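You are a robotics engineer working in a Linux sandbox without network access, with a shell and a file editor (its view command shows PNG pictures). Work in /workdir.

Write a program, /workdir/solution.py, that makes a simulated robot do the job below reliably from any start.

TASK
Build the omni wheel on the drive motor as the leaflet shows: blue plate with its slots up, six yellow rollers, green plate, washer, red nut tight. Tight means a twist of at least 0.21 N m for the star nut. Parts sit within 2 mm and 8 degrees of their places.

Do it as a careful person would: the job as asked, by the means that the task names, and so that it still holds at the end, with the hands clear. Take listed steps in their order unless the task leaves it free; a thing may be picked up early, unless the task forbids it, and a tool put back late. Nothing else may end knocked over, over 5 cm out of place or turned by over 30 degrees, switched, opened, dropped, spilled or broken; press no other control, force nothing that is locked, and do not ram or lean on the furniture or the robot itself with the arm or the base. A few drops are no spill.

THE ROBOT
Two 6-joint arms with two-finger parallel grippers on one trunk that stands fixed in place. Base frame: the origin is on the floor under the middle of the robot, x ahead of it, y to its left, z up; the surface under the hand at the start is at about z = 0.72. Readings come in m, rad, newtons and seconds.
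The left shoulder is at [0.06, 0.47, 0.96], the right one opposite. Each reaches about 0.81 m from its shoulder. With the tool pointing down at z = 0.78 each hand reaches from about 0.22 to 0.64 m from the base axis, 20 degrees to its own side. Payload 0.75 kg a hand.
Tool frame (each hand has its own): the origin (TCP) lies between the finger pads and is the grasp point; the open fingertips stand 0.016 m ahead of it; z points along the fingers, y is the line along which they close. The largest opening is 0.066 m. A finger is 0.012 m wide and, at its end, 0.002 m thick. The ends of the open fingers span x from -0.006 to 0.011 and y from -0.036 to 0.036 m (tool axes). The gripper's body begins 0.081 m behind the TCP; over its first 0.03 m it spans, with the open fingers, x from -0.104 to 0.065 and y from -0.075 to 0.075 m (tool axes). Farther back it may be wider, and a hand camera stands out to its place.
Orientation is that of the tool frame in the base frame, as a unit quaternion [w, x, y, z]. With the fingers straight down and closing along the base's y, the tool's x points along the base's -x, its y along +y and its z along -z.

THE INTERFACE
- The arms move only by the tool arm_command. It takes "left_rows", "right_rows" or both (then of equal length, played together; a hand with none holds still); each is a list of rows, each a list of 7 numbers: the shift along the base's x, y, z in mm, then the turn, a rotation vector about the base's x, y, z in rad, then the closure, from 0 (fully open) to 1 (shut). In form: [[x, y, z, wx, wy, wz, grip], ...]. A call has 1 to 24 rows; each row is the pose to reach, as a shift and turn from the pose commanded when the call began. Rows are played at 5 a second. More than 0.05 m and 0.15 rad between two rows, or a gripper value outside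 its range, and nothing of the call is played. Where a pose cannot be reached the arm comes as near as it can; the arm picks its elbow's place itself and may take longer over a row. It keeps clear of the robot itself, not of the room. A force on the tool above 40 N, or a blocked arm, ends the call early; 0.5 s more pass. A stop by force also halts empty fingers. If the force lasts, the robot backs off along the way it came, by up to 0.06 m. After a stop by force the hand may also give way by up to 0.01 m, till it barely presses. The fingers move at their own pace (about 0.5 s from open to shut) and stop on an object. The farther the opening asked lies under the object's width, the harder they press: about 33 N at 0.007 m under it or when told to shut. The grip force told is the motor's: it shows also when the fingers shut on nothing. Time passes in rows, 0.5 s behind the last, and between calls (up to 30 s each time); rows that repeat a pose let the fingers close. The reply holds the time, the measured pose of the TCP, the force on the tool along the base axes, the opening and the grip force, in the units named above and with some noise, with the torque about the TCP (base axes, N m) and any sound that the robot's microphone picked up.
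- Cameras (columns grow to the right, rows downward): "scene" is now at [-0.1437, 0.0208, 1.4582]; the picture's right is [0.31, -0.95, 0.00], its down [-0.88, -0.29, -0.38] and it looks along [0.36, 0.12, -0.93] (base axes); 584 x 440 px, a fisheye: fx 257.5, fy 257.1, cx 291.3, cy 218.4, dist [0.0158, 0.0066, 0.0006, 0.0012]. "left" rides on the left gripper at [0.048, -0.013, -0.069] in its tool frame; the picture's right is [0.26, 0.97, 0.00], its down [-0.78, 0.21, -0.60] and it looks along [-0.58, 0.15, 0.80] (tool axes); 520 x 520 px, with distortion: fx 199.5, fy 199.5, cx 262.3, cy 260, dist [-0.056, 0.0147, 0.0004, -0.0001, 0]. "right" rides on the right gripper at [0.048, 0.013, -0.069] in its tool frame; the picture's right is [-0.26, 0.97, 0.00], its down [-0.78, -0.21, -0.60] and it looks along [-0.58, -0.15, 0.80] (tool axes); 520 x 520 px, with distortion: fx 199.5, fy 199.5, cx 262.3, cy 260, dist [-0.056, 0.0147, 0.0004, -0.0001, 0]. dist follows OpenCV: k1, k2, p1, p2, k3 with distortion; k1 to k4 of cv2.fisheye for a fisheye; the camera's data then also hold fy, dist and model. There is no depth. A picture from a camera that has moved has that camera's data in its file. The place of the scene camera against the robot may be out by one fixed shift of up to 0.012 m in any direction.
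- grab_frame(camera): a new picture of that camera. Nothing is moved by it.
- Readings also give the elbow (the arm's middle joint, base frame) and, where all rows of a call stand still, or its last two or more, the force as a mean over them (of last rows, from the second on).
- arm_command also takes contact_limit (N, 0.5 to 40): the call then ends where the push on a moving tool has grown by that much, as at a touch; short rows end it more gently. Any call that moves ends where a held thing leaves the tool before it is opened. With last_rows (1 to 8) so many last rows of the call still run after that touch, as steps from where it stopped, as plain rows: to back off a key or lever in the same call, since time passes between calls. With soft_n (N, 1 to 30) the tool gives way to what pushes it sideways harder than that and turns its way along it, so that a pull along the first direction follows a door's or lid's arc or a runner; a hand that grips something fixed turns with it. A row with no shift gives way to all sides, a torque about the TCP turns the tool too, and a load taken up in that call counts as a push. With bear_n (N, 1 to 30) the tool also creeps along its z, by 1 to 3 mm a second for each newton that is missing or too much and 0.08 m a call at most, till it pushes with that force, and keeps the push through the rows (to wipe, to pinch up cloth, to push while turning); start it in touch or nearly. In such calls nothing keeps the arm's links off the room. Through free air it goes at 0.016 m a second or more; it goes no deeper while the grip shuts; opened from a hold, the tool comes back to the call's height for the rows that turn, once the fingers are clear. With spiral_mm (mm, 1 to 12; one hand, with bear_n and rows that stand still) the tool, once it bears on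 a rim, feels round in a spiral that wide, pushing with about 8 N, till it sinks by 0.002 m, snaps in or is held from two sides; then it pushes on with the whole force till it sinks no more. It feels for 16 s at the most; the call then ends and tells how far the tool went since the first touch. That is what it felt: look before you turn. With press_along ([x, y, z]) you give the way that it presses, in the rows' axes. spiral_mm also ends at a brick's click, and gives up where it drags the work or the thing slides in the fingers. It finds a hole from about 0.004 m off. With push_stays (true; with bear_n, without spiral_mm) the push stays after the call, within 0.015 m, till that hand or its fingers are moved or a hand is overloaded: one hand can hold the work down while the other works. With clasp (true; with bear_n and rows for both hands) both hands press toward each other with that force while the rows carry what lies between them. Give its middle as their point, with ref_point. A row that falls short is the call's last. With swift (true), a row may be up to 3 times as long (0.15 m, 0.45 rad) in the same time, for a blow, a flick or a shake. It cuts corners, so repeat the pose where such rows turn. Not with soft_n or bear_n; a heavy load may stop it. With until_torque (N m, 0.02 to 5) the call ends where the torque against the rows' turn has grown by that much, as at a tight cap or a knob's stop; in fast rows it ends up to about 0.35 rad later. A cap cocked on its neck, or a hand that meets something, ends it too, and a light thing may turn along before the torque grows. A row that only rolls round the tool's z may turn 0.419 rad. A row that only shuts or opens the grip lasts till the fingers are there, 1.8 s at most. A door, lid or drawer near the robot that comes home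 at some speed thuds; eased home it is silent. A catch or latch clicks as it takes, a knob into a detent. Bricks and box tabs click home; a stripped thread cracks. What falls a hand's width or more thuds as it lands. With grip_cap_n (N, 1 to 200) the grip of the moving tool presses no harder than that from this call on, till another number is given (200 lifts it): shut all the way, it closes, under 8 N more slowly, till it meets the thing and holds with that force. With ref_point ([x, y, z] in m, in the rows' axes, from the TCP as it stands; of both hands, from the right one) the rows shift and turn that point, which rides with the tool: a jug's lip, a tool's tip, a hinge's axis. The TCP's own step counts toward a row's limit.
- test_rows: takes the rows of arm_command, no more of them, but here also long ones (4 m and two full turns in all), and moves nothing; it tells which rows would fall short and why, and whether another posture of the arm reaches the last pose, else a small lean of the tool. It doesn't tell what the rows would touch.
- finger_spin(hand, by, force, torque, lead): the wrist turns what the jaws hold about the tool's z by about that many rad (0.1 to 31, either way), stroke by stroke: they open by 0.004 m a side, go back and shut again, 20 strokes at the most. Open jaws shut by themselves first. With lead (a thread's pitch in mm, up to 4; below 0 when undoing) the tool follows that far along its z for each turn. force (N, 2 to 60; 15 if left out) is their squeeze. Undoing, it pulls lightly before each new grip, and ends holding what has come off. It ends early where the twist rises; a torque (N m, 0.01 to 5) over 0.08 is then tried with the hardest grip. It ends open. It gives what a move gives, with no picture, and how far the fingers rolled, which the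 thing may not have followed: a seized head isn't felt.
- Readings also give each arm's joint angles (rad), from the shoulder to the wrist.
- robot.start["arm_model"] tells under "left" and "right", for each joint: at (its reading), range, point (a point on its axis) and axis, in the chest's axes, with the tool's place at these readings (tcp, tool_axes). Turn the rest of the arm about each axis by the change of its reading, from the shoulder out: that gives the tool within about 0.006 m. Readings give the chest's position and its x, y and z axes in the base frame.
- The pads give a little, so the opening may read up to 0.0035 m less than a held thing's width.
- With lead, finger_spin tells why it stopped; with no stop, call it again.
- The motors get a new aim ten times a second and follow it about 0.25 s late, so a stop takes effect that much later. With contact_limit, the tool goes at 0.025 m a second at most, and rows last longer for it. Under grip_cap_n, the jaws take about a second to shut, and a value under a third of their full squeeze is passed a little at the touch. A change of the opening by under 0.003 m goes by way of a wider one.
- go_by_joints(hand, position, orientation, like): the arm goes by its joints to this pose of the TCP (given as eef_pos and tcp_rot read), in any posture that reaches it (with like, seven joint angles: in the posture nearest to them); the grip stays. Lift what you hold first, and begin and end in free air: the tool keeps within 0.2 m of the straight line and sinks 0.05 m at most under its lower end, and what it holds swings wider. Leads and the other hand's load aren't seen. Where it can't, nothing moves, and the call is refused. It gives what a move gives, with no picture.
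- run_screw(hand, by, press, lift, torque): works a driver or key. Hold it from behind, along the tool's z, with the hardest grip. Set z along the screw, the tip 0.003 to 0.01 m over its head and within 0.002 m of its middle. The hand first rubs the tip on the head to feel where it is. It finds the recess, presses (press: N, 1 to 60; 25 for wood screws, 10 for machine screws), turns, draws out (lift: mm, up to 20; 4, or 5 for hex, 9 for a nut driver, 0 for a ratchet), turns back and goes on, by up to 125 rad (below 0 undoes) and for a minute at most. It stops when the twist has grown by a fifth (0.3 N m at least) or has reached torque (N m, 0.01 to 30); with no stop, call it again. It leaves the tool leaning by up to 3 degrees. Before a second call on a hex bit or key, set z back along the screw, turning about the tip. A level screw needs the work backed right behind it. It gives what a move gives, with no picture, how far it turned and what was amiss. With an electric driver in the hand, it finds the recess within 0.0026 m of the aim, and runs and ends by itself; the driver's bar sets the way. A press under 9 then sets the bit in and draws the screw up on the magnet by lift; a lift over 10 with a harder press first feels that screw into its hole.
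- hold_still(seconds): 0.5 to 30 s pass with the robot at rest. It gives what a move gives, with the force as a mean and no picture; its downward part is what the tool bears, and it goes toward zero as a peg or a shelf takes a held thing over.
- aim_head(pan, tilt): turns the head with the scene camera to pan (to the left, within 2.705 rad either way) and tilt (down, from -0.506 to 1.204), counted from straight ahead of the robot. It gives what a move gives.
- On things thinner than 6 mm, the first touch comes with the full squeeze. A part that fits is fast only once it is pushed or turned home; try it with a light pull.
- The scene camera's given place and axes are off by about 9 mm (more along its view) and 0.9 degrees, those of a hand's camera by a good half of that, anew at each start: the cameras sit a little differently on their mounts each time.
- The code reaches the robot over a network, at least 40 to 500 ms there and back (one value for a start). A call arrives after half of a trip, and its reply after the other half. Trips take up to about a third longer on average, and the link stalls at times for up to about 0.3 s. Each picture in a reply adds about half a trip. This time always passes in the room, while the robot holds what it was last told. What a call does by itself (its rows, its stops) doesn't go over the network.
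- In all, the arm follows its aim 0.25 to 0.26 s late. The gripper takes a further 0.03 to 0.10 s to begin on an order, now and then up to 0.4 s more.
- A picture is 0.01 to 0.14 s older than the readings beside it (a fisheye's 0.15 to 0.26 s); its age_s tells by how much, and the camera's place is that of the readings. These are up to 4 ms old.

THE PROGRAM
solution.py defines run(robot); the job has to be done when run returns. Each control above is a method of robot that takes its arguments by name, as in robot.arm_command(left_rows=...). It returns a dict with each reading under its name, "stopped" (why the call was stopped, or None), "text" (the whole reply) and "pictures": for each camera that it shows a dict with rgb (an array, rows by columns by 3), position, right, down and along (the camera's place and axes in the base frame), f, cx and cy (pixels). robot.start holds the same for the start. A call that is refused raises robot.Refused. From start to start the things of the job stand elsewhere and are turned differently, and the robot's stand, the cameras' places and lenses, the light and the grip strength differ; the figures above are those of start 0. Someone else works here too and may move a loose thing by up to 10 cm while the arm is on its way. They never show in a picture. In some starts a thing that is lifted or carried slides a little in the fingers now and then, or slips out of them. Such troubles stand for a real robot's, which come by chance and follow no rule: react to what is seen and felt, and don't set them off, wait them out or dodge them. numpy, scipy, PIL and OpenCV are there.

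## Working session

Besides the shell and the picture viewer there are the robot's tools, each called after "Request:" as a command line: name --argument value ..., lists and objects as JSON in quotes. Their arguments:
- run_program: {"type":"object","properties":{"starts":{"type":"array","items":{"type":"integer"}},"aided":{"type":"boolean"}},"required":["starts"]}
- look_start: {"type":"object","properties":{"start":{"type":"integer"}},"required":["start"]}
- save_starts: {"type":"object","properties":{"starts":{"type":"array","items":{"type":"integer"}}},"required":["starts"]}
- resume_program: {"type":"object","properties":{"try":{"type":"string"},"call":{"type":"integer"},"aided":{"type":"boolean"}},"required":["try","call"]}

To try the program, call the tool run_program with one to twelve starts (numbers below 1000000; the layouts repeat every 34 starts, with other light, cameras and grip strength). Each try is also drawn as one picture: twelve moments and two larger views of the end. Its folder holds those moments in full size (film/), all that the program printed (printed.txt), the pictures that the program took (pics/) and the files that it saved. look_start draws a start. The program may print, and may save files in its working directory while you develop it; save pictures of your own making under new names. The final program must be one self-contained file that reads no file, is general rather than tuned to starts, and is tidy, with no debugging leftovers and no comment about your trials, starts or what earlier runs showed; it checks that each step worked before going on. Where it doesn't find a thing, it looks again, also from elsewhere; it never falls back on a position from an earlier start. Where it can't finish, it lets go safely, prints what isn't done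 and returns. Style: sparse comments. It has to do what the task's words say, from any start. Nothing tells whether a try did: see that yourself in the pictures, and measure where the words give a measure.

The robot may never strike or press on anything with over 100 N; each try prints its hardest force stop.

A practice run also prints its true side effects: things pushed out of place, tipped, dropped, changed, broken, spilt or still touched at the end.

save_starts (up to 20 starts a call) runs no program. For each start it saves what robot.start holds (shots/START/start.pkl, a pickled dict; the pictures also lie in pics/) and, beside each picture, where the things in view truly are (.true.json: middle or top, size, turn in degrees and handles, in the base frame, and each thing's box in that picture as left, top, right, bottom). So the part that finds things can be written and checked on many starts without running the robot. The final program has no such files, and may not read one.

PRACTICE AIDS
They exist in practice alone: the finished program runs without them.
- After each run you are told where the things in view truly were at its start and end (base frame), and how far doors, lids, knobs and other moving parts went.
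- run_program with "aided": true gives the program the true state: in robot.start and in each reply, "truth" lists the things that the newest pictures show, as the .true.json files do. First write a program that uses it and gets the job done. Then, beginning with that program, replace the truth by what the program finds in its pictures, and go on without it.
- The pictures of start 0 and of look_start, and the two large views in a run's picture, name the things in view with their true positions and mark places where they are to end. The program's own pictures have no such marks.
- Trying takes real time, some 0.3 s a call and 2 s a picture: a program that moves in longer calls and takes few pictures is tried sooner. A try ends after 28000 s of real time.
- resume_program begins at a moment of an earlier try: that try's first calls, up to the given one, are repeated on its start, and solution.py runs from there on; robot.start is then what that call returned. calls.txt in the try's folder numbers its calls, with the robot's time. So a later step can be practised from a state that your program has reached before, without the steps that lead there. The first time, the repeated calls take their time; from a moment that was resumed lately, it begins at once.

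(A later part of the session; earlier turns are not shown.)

Request:
run_program --starts '[35,57,55,43,64,34,38,40,49,52,62,65]' --aided true

```text
start 35: the program ran to its end; ended at 976 s after 277 calls; force stops 1, the hardest at 40 N; side effects: none; picture: runs/023_start35/film.png
truly, at the start (base frame, m): slotted plate middle [0.479, -0.117, 0.742], turned -75.0 degrees; wheel roller middle [0.434, 0.333, 0.73], turned 33.0 degrees; wheel roller middle [0.625, -0.077, 0.73], turned -155.0 degrees; wheel roller middle [0.391, 0.048, 0.73], turned 55.0 degrees; wheel roller middle [0.323, 0.166, 0.73], turned -111.0 degrees; wheel roller middle [0.393, -0.07, 0.73], turned -128.0 degrees; cover plate middle [0.611, -0.207, 0.728], turned -79.0 degrees; thick washer middle [0.487, -0.202, 0.741], turned -85.0 degrees; star nut middle [0.388, -0.199, 0.732], turned 152.0 degrees; plate holder middle [0.482, -0.147, 0.731], turned -85.0 degrees; roller holder middle [0.405, 0.2, 0.726], turned -90.0 degrees; wheel leaflet middle [0.588, 0.308, 0.853], turned -93.0 degrees
truly, at the end (base frame, m): slotted plate middle [0.479, -0.117, 0.742], turned -75.0 degrees; wheel roller middle [0.568, 0.018, 0.73], turned -149.0 degrees; wheel roller middle [0.625, -0.077, 0.73], turned -155.0 degrees; wheel roller middle [0.393, -0.07, 0.73], turned -128.0 degrees; cover plate middle [0.611, -0.207, 0.728], turned -79.0 degrees; thick washer middle [0.487, -0.202, 0.741], turned -85.0 degrees; star nut middle [0.388, -0.199, 0.732], turned 152.0 degrees; plate holder middle [0.482, -0.147, 0.731], turned -85.0 degrees; roller holder middle [0.405, 0.2, 0.726], turned -90.0 degrees; wheel leaflet middle [0.59, 0.311, 0.853], turned -92.0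 degrees
<run_path>.Hopeless: the roller can't be gripped that way
real 1953 sim 976 calls 277 troubles 14

start 57: the program ran to its end; ended at 1298 s after 615 calls; force stops 0; side effects: none; picture: runs/023_start57/film.png
truly, at the start (base frame, m): slotted plate middle [0.355, -0.111, 0.742], turned -65.0 degrees; wheel roller middle [0.571, 0.052, 0.73], turned 85.0 degrees; wheel roller middle [0.331, -0.013, 0.73], turned 72.0 degrees; wheel roller middle [0.252, 0.184, 0.73], turned 51.0 degrees; wheel roller middle [0.285, 0.128, 0.73], turned 104.0 degrees; wheel roller middle [0.566, 0.092, 0.73], turned 104.0 degrees; wheel roller middle [0.294, 0.041, 0.73], turned 90.0 degrees; cover plate middle [0.503, -0.076, 0.728], turned -139.0 degrees; thick washer middle [0.377, -0.193, 0.741], turned -75.0 degrees; star nut middle [0.352, 0.083, 0.732], turned -4.0 degrees; plate holder middle [0.363, -0.14, 0.731], turned -75.0 degrees; roller holder middle [0.355, 0.25, 0.726], turned -90.0 degrees
truly, at the end (base frame, m): slotted plate middle [0.45, 0.065, 0.805], turned 30.0 degrees; wheel roller middle [0.421, 0.048, 0.807], turned -60.0 degrees; wheel roller middle [0.45, 0.099, 0.807], turned -179.0 degrees; wheel roller middle [0.45, 0.031, 0.807], turned -180.0 degrees; wheel roller middle [0.479, 0.082, 0.807], turned -60.0 degrees; wheel roller middle [0.421, 0.082, 0.807], turned 60.0 degrees; cover plate middle [0.45, 0.065, 0.818], turned -150.0 degrees; thick washer middle [0.45, 0.065, 0.828], turned -135.0 degrees; star nut middle [0.45, 0.065, 0.843], turned -90.0 degrees; wheel leaflet middle [0.531, 0.362, 0.853], turned -87.0 degrees; roller holder middle [0.355, 0.25, 0.726], turned -90.0 degrees; plate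 holder middle [0.363, -0.14, 0.731], turned -75.0 degrees
tight True
real 2471 sim 1298 calls 615 troubles 1

start 55: the program ran to its end; ended at 1231 s after 612 calls; force stops 0; side effects: none; picture: runs/023_start55/film.png
truly, at the start (base frame, m): slotted plate middle [0.439, -0.232, 0.742], turned -45.0 degrees; wheel roller middle [0.495, -0.01, 0.738], turned -161.0 degrees; wheel roller middle [0.291, -0.136, 0.73], turned 101.0 degrees; wheel roller middle [0.354, 0.313, 0.73], turned -89.0 degrees; wheel roller middle [0.395, 0.119, 0.739], turned -126.0 degrees; wheel roller middle [0.278, 0.107, 0.73], turned 147.0 degrees; wheel roller middle [0.297, 0.324, 0.73], turned -144.0 degrees; cover plate middle [0.357, 0.004, 0.728], turned 163.0 degrees; thick washer middle [0.488, -0.301, 0.741], turned -55.0 degrees; star nut middle [0.573, 0.0, 0.732], turned 80.0 degrees; roller holder middle [0.355, 0.15, 0.726], turned -90.0 degrees; wheel leaflet middle [0.542, 0.253, 0.853], turned -92.0 degrees; plate holder middle [0.456, -0.256, 0.731], turned -55.0 degrees
truly, at the end (base frame, m): slotted plate middle [0.45, -0.035, 0.805], turned -85.0 degrees; wheel roller middle [0.453, -0.069, 0.807], turned -174.0 degrees; wheel roller middle [0.419, -0.021, 0.807], turned 65.0 degrees; wheel roller middle [0.481, -0.049, 0.807], turned -114.0 degrees; wheel roller middle [0.447, -0.001, 0.807], turned -175.0 degrees; cover plate middle [0.45, -0.035, 0.818], turned -145.0 degrees; thick washer middle [0.45, -0.035, 0.828], turned -83.0 degrees; star nut middle [0.45, -0.035, 0.843], turned -93.0 degrees; plate holder middle [0.454, -0.257, 0.731], turned -55.0 degrees; wheel leaflet middle [0.542, 0.253, 0.853], turned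 -92.0 degrees; roller holder middle [0.356, 0.151, 0.726], turned -89.0 degrees
tight True
real 2427 sim 1231 calls 612 troubles 2

start 43: the program ran to its end; ended at 1192 s after 562 calls; force stops 0; side effects: none; picture: runs/023_start43/film.png
truly, at the start (base frame, m): slotted plate middle [0.433, 0.01, 0.742], turned -76.0 degrees; wheel roller middle [0.277, 0.455, 0.73], turned 71.0 degrees; wheel roller middle [0.349, -0.031, 0.73], turned 81.0 degrees; wheel roller middle [0.397, 0.507, 0.73], turned -25.0 degrees; wheel roller middle [0.29, 0.174, 0.73], turned 99.0 degrees; wheel roller middle [0.362, 0.166, 0.73], turned -169.0 degrees; wheel roller middle [0.544, 0.16, 0.73], turned 56.0 degrees; cover plate middle [0.554, -0.115, 0.728], turned 85.0 degrees; thick washer middle [0.439, -0.074, 0.741], turned -86.0 degrees; star nut middle [0.325, 0.1, 0.732], turned 18.0 degrees; plate holder middle [0.435, -0.02, 0.731], turned -86.0 degrees; roller holder middle [0.355, 0.35, 0.726], turned -90.0 degrees
truly, at the end (base frame, m): slotted plate middle [0.45, 0.165, 0.805], turned 27.0 degrees; wheel roller middle [0.42, 0.15, 0.807], turned -63.0 degrees; wheel roller middle [0.422, 0.183, 0.807], turned 57.0 degrees; wheel roller middle [0.479, 0.147, 0.807], turned -122.0 degrees; wheel roller middle [0.449, 0.131, 0.807], turned 177.0 degrees; wheel roller middle [0.452, 0.199, 0.807], turned 177.0 degrees; cover plate middle [0.45, 0.165, 0.818], turned 147.0 degrees; thick washer middle [0.45, 0.165, 0.828], turned -20.0 degrees; star nut middle [0.45, 0.165, 0.843], turned -178.0 degrees; roller holder middle [0.355, 0.35, 0.726], turned -90.0 degrees; wheel leaflet middle [0.539, 0.446, 0.853], turned -92.0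 degrees
tight True
real 2250 sim 1192 calls 562 troubles 0

start 64: the program ran to its end; ended at 1094 s after 604 calls; force stops 0; side effects: none; picture: runs/023_start64/film.png
truly, at the start (base frame, m): slotted plate middle [0.42, -0.031, 0.742], turned -97.0 degrees; wheel roller middle [0.347, 0.51, 0.73], turned -61.0 degrees; wheel roller middle [0.333, 0.192, 0.73], turned -40.0 degrees; wheel roller middle [0.293, 0.04, 0.73], turned -171.0 degrees; wheel roller middle [0.553, 0.135, 0.73], turned 37.0 degrees; wheel roller middle [0.296, 0.137, 0.73], turned 155.0 degrees; wheel roller middle [0.474, 0.06, 0.73], turned -23.0 degrees; cover plate middle [0.593, -0.003, 0.728], turned 51.0 degrees; thick washer middle [0.396, -0.113, 0.741], turned -107.0 degrees; star nut middle [0.58, -0.128, 0.732], turned -144.0 degrees; plate holder middle [0.412, -0.06, 0.731], turned -107.0 degrees; roller holder middle [0.355, 0.35, 0.726], turned -90.0 degrees
truly, at the end (base frame, m): slotted plate middle [0.45, 0.165, 0.805], turned -29.0 degrees; wheel roller middle [0.45, 0.131, 0.807], turned -179.0 degrees; wheel roller middle [0.449, 0.199, 0.807], turned -179.0 degrees; wheel roller middle [0.42, 0.181, 0.807], turned -119.0 degrees; wheel roller middle [0.479, 0.148, 0.807], turned 61.0 degrees; wheel roller middle [0.48, 0.182, 0.807], turned -60.0 degrees; wheel roller middle [0.421, 0.148, 0.807], turned 121.0 degrees; cover plate middle [0.45, 0.165, 0.818], turned 151.0 degrees; thick washer middle [0.463, 0.18, 0.824], turned -27.0 degrees; star nut middle [0.58, -0.128, 0.732], turned -144.0 degrees; roller holder middle [0.355, 0.35, 0.726], turned -90.0 degrees; plate holder middle [0.41, -0.058, 0.731], turned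 -106.0 degrees; wheel leaflet middle [0.535, 0.454, 0.853], turned -90.0 degrees
<run_path>._Stop: cap
real 2122 sim 1094 calls 604 troubles 15

start 34: the program ran to its end; ended at 1087 s after 618 calls; force stops 0; side effects: none; picture: runs/023_start34/film.png
truly, at the start (base frame, m): slotted plate middle [0.392, -0.138, 0.742], turned -71.0 degrees; wheel roller middle [0.278, 0.31, 0.73], turned -59.0 degrees; wheel roller middle [0.281, 0.178, 0.73], turned 8.0 degrees; wheel roller middle [0.286, 0.05, 0.73], turned -111.0 degrees; wheel roller middle [0.364, 0.063, 0.73], turned -4.0 degrees; wheel roller middle [0.332, 0.163, 0.739], turned 121.0 degrees; wheel roller middle [0.417, 0.139, 0.73], turned 88.0 degrees; cover plate middle [0.558, -0.147, 0.728], turned 31.0 degrees; thick washer middle [0.406, -0.222, 0.741], turned -81.0 degrees; star nut middle [0.355, -0.014, 0.732], turned 143.0 degrees; roller holder middle [0.355, 0.2, 0.726], turned -90.0 degrees; wheel leaflet middle [0.543, 0.301, 0.853], turned -90.0 degrees; plate holder middle [0.397, -0.167, 0.731], turned -81.0 degrees
truly, at the end (base frame, m): slotted plate middle [0.45, 0.015, 0.805], turned 29.0 degrees; wheel roller middle [0.42, 0.033, 0.807], turned -121.0 degrees; wheel roller middle [0.479, 0.031, 0.807], turned 120.0 degrees; wheel roller middle [0.42, -0.001, 0.807], turned -61.0 degrees; wheel roller middle [0.451, 0.049, 0.807], turned 179.0 degrees; wheel roller middle [0.449, -0.019, 0.807], turned -1.0 degrees; wheel roller middle [0.479, -0.003, 0.807], turned 59.0 degrees; cover plate middle [0.45, 0.015, 0.818], turned 28.0 degrees; thick washer middle [0.45, 0.016, 0.828], turned 7.0 degrees; star nut middle [0.45, 0.015,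 0.843], turned 143.0 degrees; wheel leaflet middle [0.543, 0.301, 0.853], turned -90.0 degrees; roller holder middle [0.355, 0.203, 0.726], turned -90.0 degrees; plate holder middle [0.397, -0.167, 0.731], turned -81.0 degrees
tight True
real 2138 sim 1087 calls 618 troubles 1

start 38: the program ran to its end; ended at 988 s after 525 calls; force stops 0; side effects: none; picture: runs/023_start38/film.png
truly, at the start (base frame, m): slotted plate middle [0.319, -0.248, 0.742], turned -86.0 degrees; wheel roller middle [0.313, 0.237, 0.73], turned 76.0 degrees; wheel roller middle [0.241, 0.028, 0.73], turned -81.0 degrees; wheel roller middle [0.364, 0.063, 0.73], turned 22.0 degrees; wheel roller middle [0.247, -0.125, 0.73], turned 118.0 degrees; wheel roller middle [0.306, -0.102, 0.73], turned -75.0 degrees; wheel roller middle [0.264, 0.161, 0.73], turned 24.0 degrees; cover plate middle [0.499, -0.44, 0.728], turned 71.0 degrees; thick washer middle [0.31, -0.333, 0.741], turned -96.0 degrees; star nut middle [0.421, -0.349, 0.732], turned 172.0 degrees; wheel leaflet middle [0.491, 0.155, 0.853], turned -90.0 degrees; roller holder middle [0.297, 0.05, 0.726], turned -83.0 degrees; plate holder middle [0.316, -0.278, 0.731], turned -96.0 degrees
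truly, at the end (base frame, m): slotted plate middle [0.4, -0.135, 0.805], turned -148.0 degrees; wheel roller middle [0.399, -0.101, 0.807], turned 2.0 degrees; wheel roller middle [0.401, -0.169, 0.807], turned -178.0 degrees; wheel roller middle [0.37, -0.119, 0.807], turned -118.0 degrees; wheel roller middle [0.371, -0.152, 0.807], turned -58.0 degrees; wheel roller middle [0.43, -0.151, 0.807], turned 62.0 degrees; wheel roller middle [0.428, -0.117, 0.807], turned -58.0 degrees; cover plate middle [0.4, -0.135, 0.818], turned -28.0 degrees; thick washer middle [0.399, -0.135, 0.828], turned 175.0 degrees; star nut middle [0.4, -0.135, 0.843], turned 44.0 degrees; plate holder middle [0.316, -0.278, 0.731], turned -96.0 degrees; folded orange t-shirt middle [0.15, 0.763, 0.772], turned -90.0 degrees; folded orange t-shirt middle [0.15, 0.758, 0.751], turned -89.0 degrees; folded orange t-shirt middle [0.15, 0.763, 0.73], turned -91.0 degrees; wheel leaflet middle [0.491, 0.155, 0.853], turned -90.0 degrees
tight True
real 2021 sim 988 calls 525 troubles 1

start 40: the program ran to its end; ended at 1033 s after 503 calls; force stops 0; side effects: none; picture: runs/023_start40/film.png
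truly, at the start (base frame, m): slotted plate middle [0.41, -0.066, 0.742], turned -71.0 degrees; wheel roller middle [0.32, 0.396, 0.73], turned 41.0 degrees; wheel roller middle [0.382, 0.136, 0.73], turned 63.0 degrees; wheel roller middle [0.269, 0.316, 0.73], turned -85.0 degrees; wheel roller middle [0.332, 0.094, 0.73], turned -177.0 degrees; wheel roller middle [0.352, 0.051, 0.73], turned 164.0 degrees; wheel roller middle [0.282, 0.23, 0.73], turned -113.0 degrees; cover plate middle [0.543, -0.146, 0.728], turned -3.0 degrees; thick washer middle [0.424, -0.15, 0.741], turned -81.0 degrees; star nut middle [0.367, -0.254, 0.732], turned -50.0 degrees; plate holder middle [0.415, -0.095, 0.731], turned -81.0 degrees; roller holder middle [0.355, 0.25, 0.726], turned -90.0 degrees; wheel leaflet middle [0.531, 0.358, 0.853], turned -92.0 degrees
truly, at the end (base frame, m): slotted plate middle [0.45, 0.065, 0.805], turned -30.0 degrees; wheel roller middle [0.479, 0.082, 0.807], turned -61.0 degrees; wheel roller middle [0.42, 0.049, 0.807], turned -61.0 degrees; wheel roller middle [0.45, 0.099, 0.807], turned 0.0 degrees; wheel roller middle [0.45, 0.031, 0.807], turned 0.0 degrees; wheel roller middle [0.421, 0.082, 0.807], turned -121.0 degrees; cover plate middle [0.45, 0.065, 0.818], turned -31.0 degrees; thick washer middle [0.45, 0.064, 0.828], turned -23.0 degrees; star nut middle [0.45, 0.065, 0.843], turned 31.0 degrees; wheel leaflet middle [0.531, 0.358, 0.853], turned -92.0 degrees; roller holder middle [0.355, 0.25, 0.726], turned -90.0 degrees
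tight True
real 2015 sim 1032 calls 503 troubles 0

start 49: the program ran to its end; ended at 1458 s after 699 calls; force stops 0; side effects: none; picture: runs/023_start49/film.png
truly, at the start (base frame, m): slotted plate middle [0.37, -0.295, 0.742], turned -53.0 degrees; wheel roller middle [0.304, -0.132, 0.73], turned 176.0 degrees; wheel roller middle [0.349, 0.172, 0.73], turned -88.0 degrees; wheel roller middle [0.275, 0.136, 0.73], turned -141.0 degrees; wheel roller middle [0.319, -0.191, 0.73], turned -71.0 degrees; wheel roller middle [0.341, -0.184, 0.73], turned -87.0 degrees; wheel roller middle [0.274, 0.087, 0.73], turned 88.0 degrees; cover plate middle [0.593, -0.243, 0.728], turned 61.0 degrees; thick washer middle [0.409, -0.37, 0.741], turned -63.0 degrees; star nut middle [0.523, -0.417, 0.732], turned 83.0 degrees; plate holder middle [0.383, -0.321, 0.731], turned -63.0 degrees; roller holder middle [0.355, 0.05, 0.726], turned -90.0 degrees; wheel leaflet middle [0.522, 0.147, 0.853], turned -92.0 degrees
truly, at the end (base frame, m): slotted plate middle [0.45, -0.135, 0.805], turned 150.0 degrees; wheel roller middle [0.479, -0.118, 0.807], turned -60.0 degrees; wheel roller middle [0.421, -0.118, 0.807], turned -120.0 degrees; cover plate middle [0.45, -0.135, 0.818], turned 150.0 degrees; star nut middle [0.45, -0.135, 0.843], turned 128.0 degrees; plate holder middle [0.383, -0.321, 0.731], turned -63.0 degrees; folded orange t-shirt middle [0.2, 0.763, 0.772], turned -90.0 degrees; folded orange t-shirt middle [0.2, 0.758, 0.751], turned -89.0 degrees; folded orange t-shirt middle [0.2, 0.763, 0.73], turned -91.0 degrees
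tight True
real 2726 sim 1458 calls 699 troubles 7

start 52: the program ran to its end; ended at 1275 s after 550 calls; force stops 1, the hardest at 40 N; side effects: none; picture: runs/023_start52/film.png
truly, at the start (base frame, m): slotted plate middle [0.384, -0.109, 0.742], turned -90.0 degrees; wheel roller middle [0.34, -0.002, 0.73], turned -163.0 degrees; wheel roller middle [0.32, 0.064, 0.73], turned 148.0 degrees; wheel roller middle [0.371, 0.322, 0.73], turned 155.0 degrees; wheel roller middle [0.384, 0.077, 0.73], turned -56.0 degrees; wheel roller middle [0.274, 0.116, 0.73], turned 67.0 degrees; wheel roller middle [0.271, 0.276, 0.73], turned -132.0 degrees; cover plate middle [0.535, -0.115, 0.728], turned 129.0 degrees; thick washer middle [0.369, -0.192, 0.741], turned -100.0 degrees; star nut middle [0.531, -0.26, 0.732], turned -68.0 degrees; plate holder middle [0.379, -0.138, 0.731], turned -100.0 degrees; roller holder middle [0.355, 0.2, 0.726], turned -90.0 degrees; wheel leaflet middle [0.54, 0.305, 0.853], turned -90.0 degrees
truly, at the end (base frame, m): slotted plate middle [0.45, 0.015, 0.805], turned -149.0 degrees; wheel roller middle [0.421, -0.002, 0.807], turned 121.0 degrees; wheel roller middle [0.479, 0.033, 0.807], turned 121.0 degrees; wheel roller middle [0.451, -0.018, 0.807], turned 1.0 degrees; wheel roller middle [0.48, -0.001, 0.807], turned -119.0 degrees; wheel roller middle [0.421, 0.032, 0.807], turned 62.0 degrees; wheel roller middle [0.449, 0.049, 0.807], turned 1.0 degrees; cover plate middle [0.45, 0.015, 0.818], turned 152.0 degrees; thick washer middle [0.45, 0.015, 0.828], turned -158.0 degrees; star nut middle [0.45, 0.015, 0.843], turned -92.0 degrees; wheel leaflet middle [0.54, 0.305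, 0.853], turned -90.0 degrees; roller holder middle [0.355, 0.2, 0.726], turned -90.0 degrees; plate holder middle [0.378, -0.138, 0.731], turned -100.0 degrees
tight True
real 2255 sim 1275 calls 550 troubles 2

start 62: the program ran to its end; ended at 1125 s after 580 calls; force stops 0; side effects: none; picture: runs/023_start62/film.png
truly, at the start (base frame, m): slotted plate middle [0.345, -0.206, 0.742], turned -79.0 degrees; wheel roller middle [0.34, 0.03, 0.73], turned -114.0 degrees; wheel roller middle [0.36, -0.059, 0.73], turned -89.0 degrees; wheel roller middle [0.266, 0.136, 0.73], turned 116.0 degrees; wheel roller middle [0.318, 0.302, 0.73], turned -107.0 degrees; wheel roller middle [0.315, -0.029, 0.73], turned -114.0 degrees; cover plate middle [0.534, -0.193, 0.728], turned -172.0 degrees; thick washer middle [0.346, -0.291, 0.741], turned -89.0 degrees; star nut middle [0.472, -0.362, 0.732], turned -121.0 degrees; roller holder middle [0.355, 0.15, 0.726], turned -90.0 degrees; wheel leaflet middle [0.541, 0.255, 0.853], turned -90.0 degrees; plate holder middle [0.345, -0.236, 0.731], turned -89.0 degrees
truly, at the end (base frame, m): slotted plate middle [0.45, -0.035, 0.805], turned 30.0 degrees; wheel roller middle [0.421, -0.017, 0.807], turned 60.0 degrees; wheel roller middle [0.45, -0.069, 0.807], turned 180.0 degrees; wheel roller middle [0.479, -0.052, 0.807], turned 60.0 degrees; wheel roller middle [0.451, -0.001, 0.807], turned 0.0 degrees; wheel roller middle [0.421, -0.052, 0.807], turned 119.0 degrees; wheel roller middle [0.479, -0.018, 0.807], turned 120.0 degrees; cover plate middle [0.45, -0.035, 0.818], turned -151.0 degrees; star nut middle [0.45, -0.035, 0.843], turned 119.0 degrees; plate holder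 middle [0.346, -0.236, 0.731], turned -90.0 degrees; wheel leaflet middle [0.541, 0.255, 0.853], turned -90.0 degrees; roller holder middle [0.355, 0.15, 0.726], turned -90.0 degrees
tight True
real 2204 sim 1125 calls 580 troubles 0

start 65: the program ran to its end; ended at 1204 s after 540 calls; force stops 0; side effects: none; picture: runs/023_start65/film.png
truly, at the start (base frame, m): slotted plate middle [0.351, -0.147, 0.742], turned -60.0 degrees; wheel roller middle [0.327, 0.29, 0.73], turned -86.0 degrees; wheel roller middle [0.386, 0.041, 0.73], turned -158.0 degrees; wheel roller middle [0.318, 0.03, 0.73], turned -131.0 degrees; wheel roller middle [0.375, 0.284, 0.73], turned -120.0 degrees; wheel roller middle [0.361, -0.018, 0.73], turned 15.0 degrees; wheel roller middle [0.471, -0.145, 0.731], turned -166.0 degrees; cover plate middle [0.544, -0.203, 0.728], turned -98.0 degrees; thick washer middle [0.381, -0.227, 0.741], turned -70.0 degrees; star nut middle [0.566, -0.346, 0.732], turned 82.0 degrees; roller holder middle [0.355, 0.15, 0.726], turned -90.0 degrees; wheel leaflet middle [0.541, 0.255, 0.853], turned -90.0 degrees; plate holder middle [0.362, -0.175, 0.731], turned -70.0 degrees
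truly, at the end (base frame, m): slotted plate middle [0.45, -0.035, 0.805], turned 31.0 degrees; wheel roller middle [0.421, -0.018, 0.807], turned 61.0 degrees; wheel roller middle [0.45, -0.002, 0.807], turned 1.0 degrees; wheel roller middle [0.451, -0.069, 0.807], turned 1.0 degrees; wheel roller middle [0.48, -0.051, 0.807], turned 61.0 degrees; wheel roller middle [0.421, -0.052, 0.807], turned -59.0 degrees; wheel roller middle [0.479, -0.017, 0.807], turned 121.0 degrees; cover plate middle [0.45, -0.035, 0.818], turned -29.0 degrees; thick washer middle [0.45, -0.036, 0.828], turned 161.0 degrees; star nut middle [0.45, -0.035, 0.843], turned 160.0 degrees; wheel leaflet middle [0.541, 0.255, 0.853], turned -90.0 degrees; plate holder middle [0.361, -0.175, 0.731], turned -70.0 degrees; roller holder middle [0.355, 0.15, 0.726], turned -90.0 degrees
tight True
real 2233 sim 1204 calls 540 troubles 0
```

```bash
cd /workdir && cp -r src src_023 && ls && ls runs | tail -15 && wc -l src/*.py && cat dev/log.sh dev/mk.sh
```

```text
__pycache__
dev
pics
runs
shots
solution.py
src
src_019
src_020
src_022
src_023
start0
tmp
022_start30
022_start33
022_start9
023_start34
023_start35
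023_start38
023_start40
023_start43
023_start49
023_start52
023_start55
023_start57
023_start62
023_start64
023_start65
    90 src/a_head.py
   107 src/b_view.py
    94 src/c_shape.py
   156 src/d_fit.py
   339 src/e_arm.py
    99 src/f_parts.py
   224 src/g_room.py
   240 src/h_gauge.py
   143 src/i_scene.py
   852 src/k_job.py
    11 src/z_run.py
  2355 total
# dev/log.sh run [grep -v pattern]
grep -v '^ *File\|^  *[a-z~^]' /workdir/runs/$1/log.txt | grep -v "${2:-XXXXX}" | cut -c1-200
# dev/mk.sh [exp.py|-] [runfolder call]
cd /workdir; cat $(ls src/*.py | grep -v z_run) dev/xl.py > solution.py
if [ -n "$1" ] && [ "$1" != "-" ]; then cat $1 >> solution.py; fi
if [ -n "$2" ]; then python3 -c "
import base64,zlib;print('_RESUME=($3,',base64.b64encode(zlib.compress(open('runs/$2/ck$3.pkl','rb').read())),')')" >> solution.py; else echo "_RESUME=None" >> solution.py; fi
python3 -m py_compile solution.py; date
```

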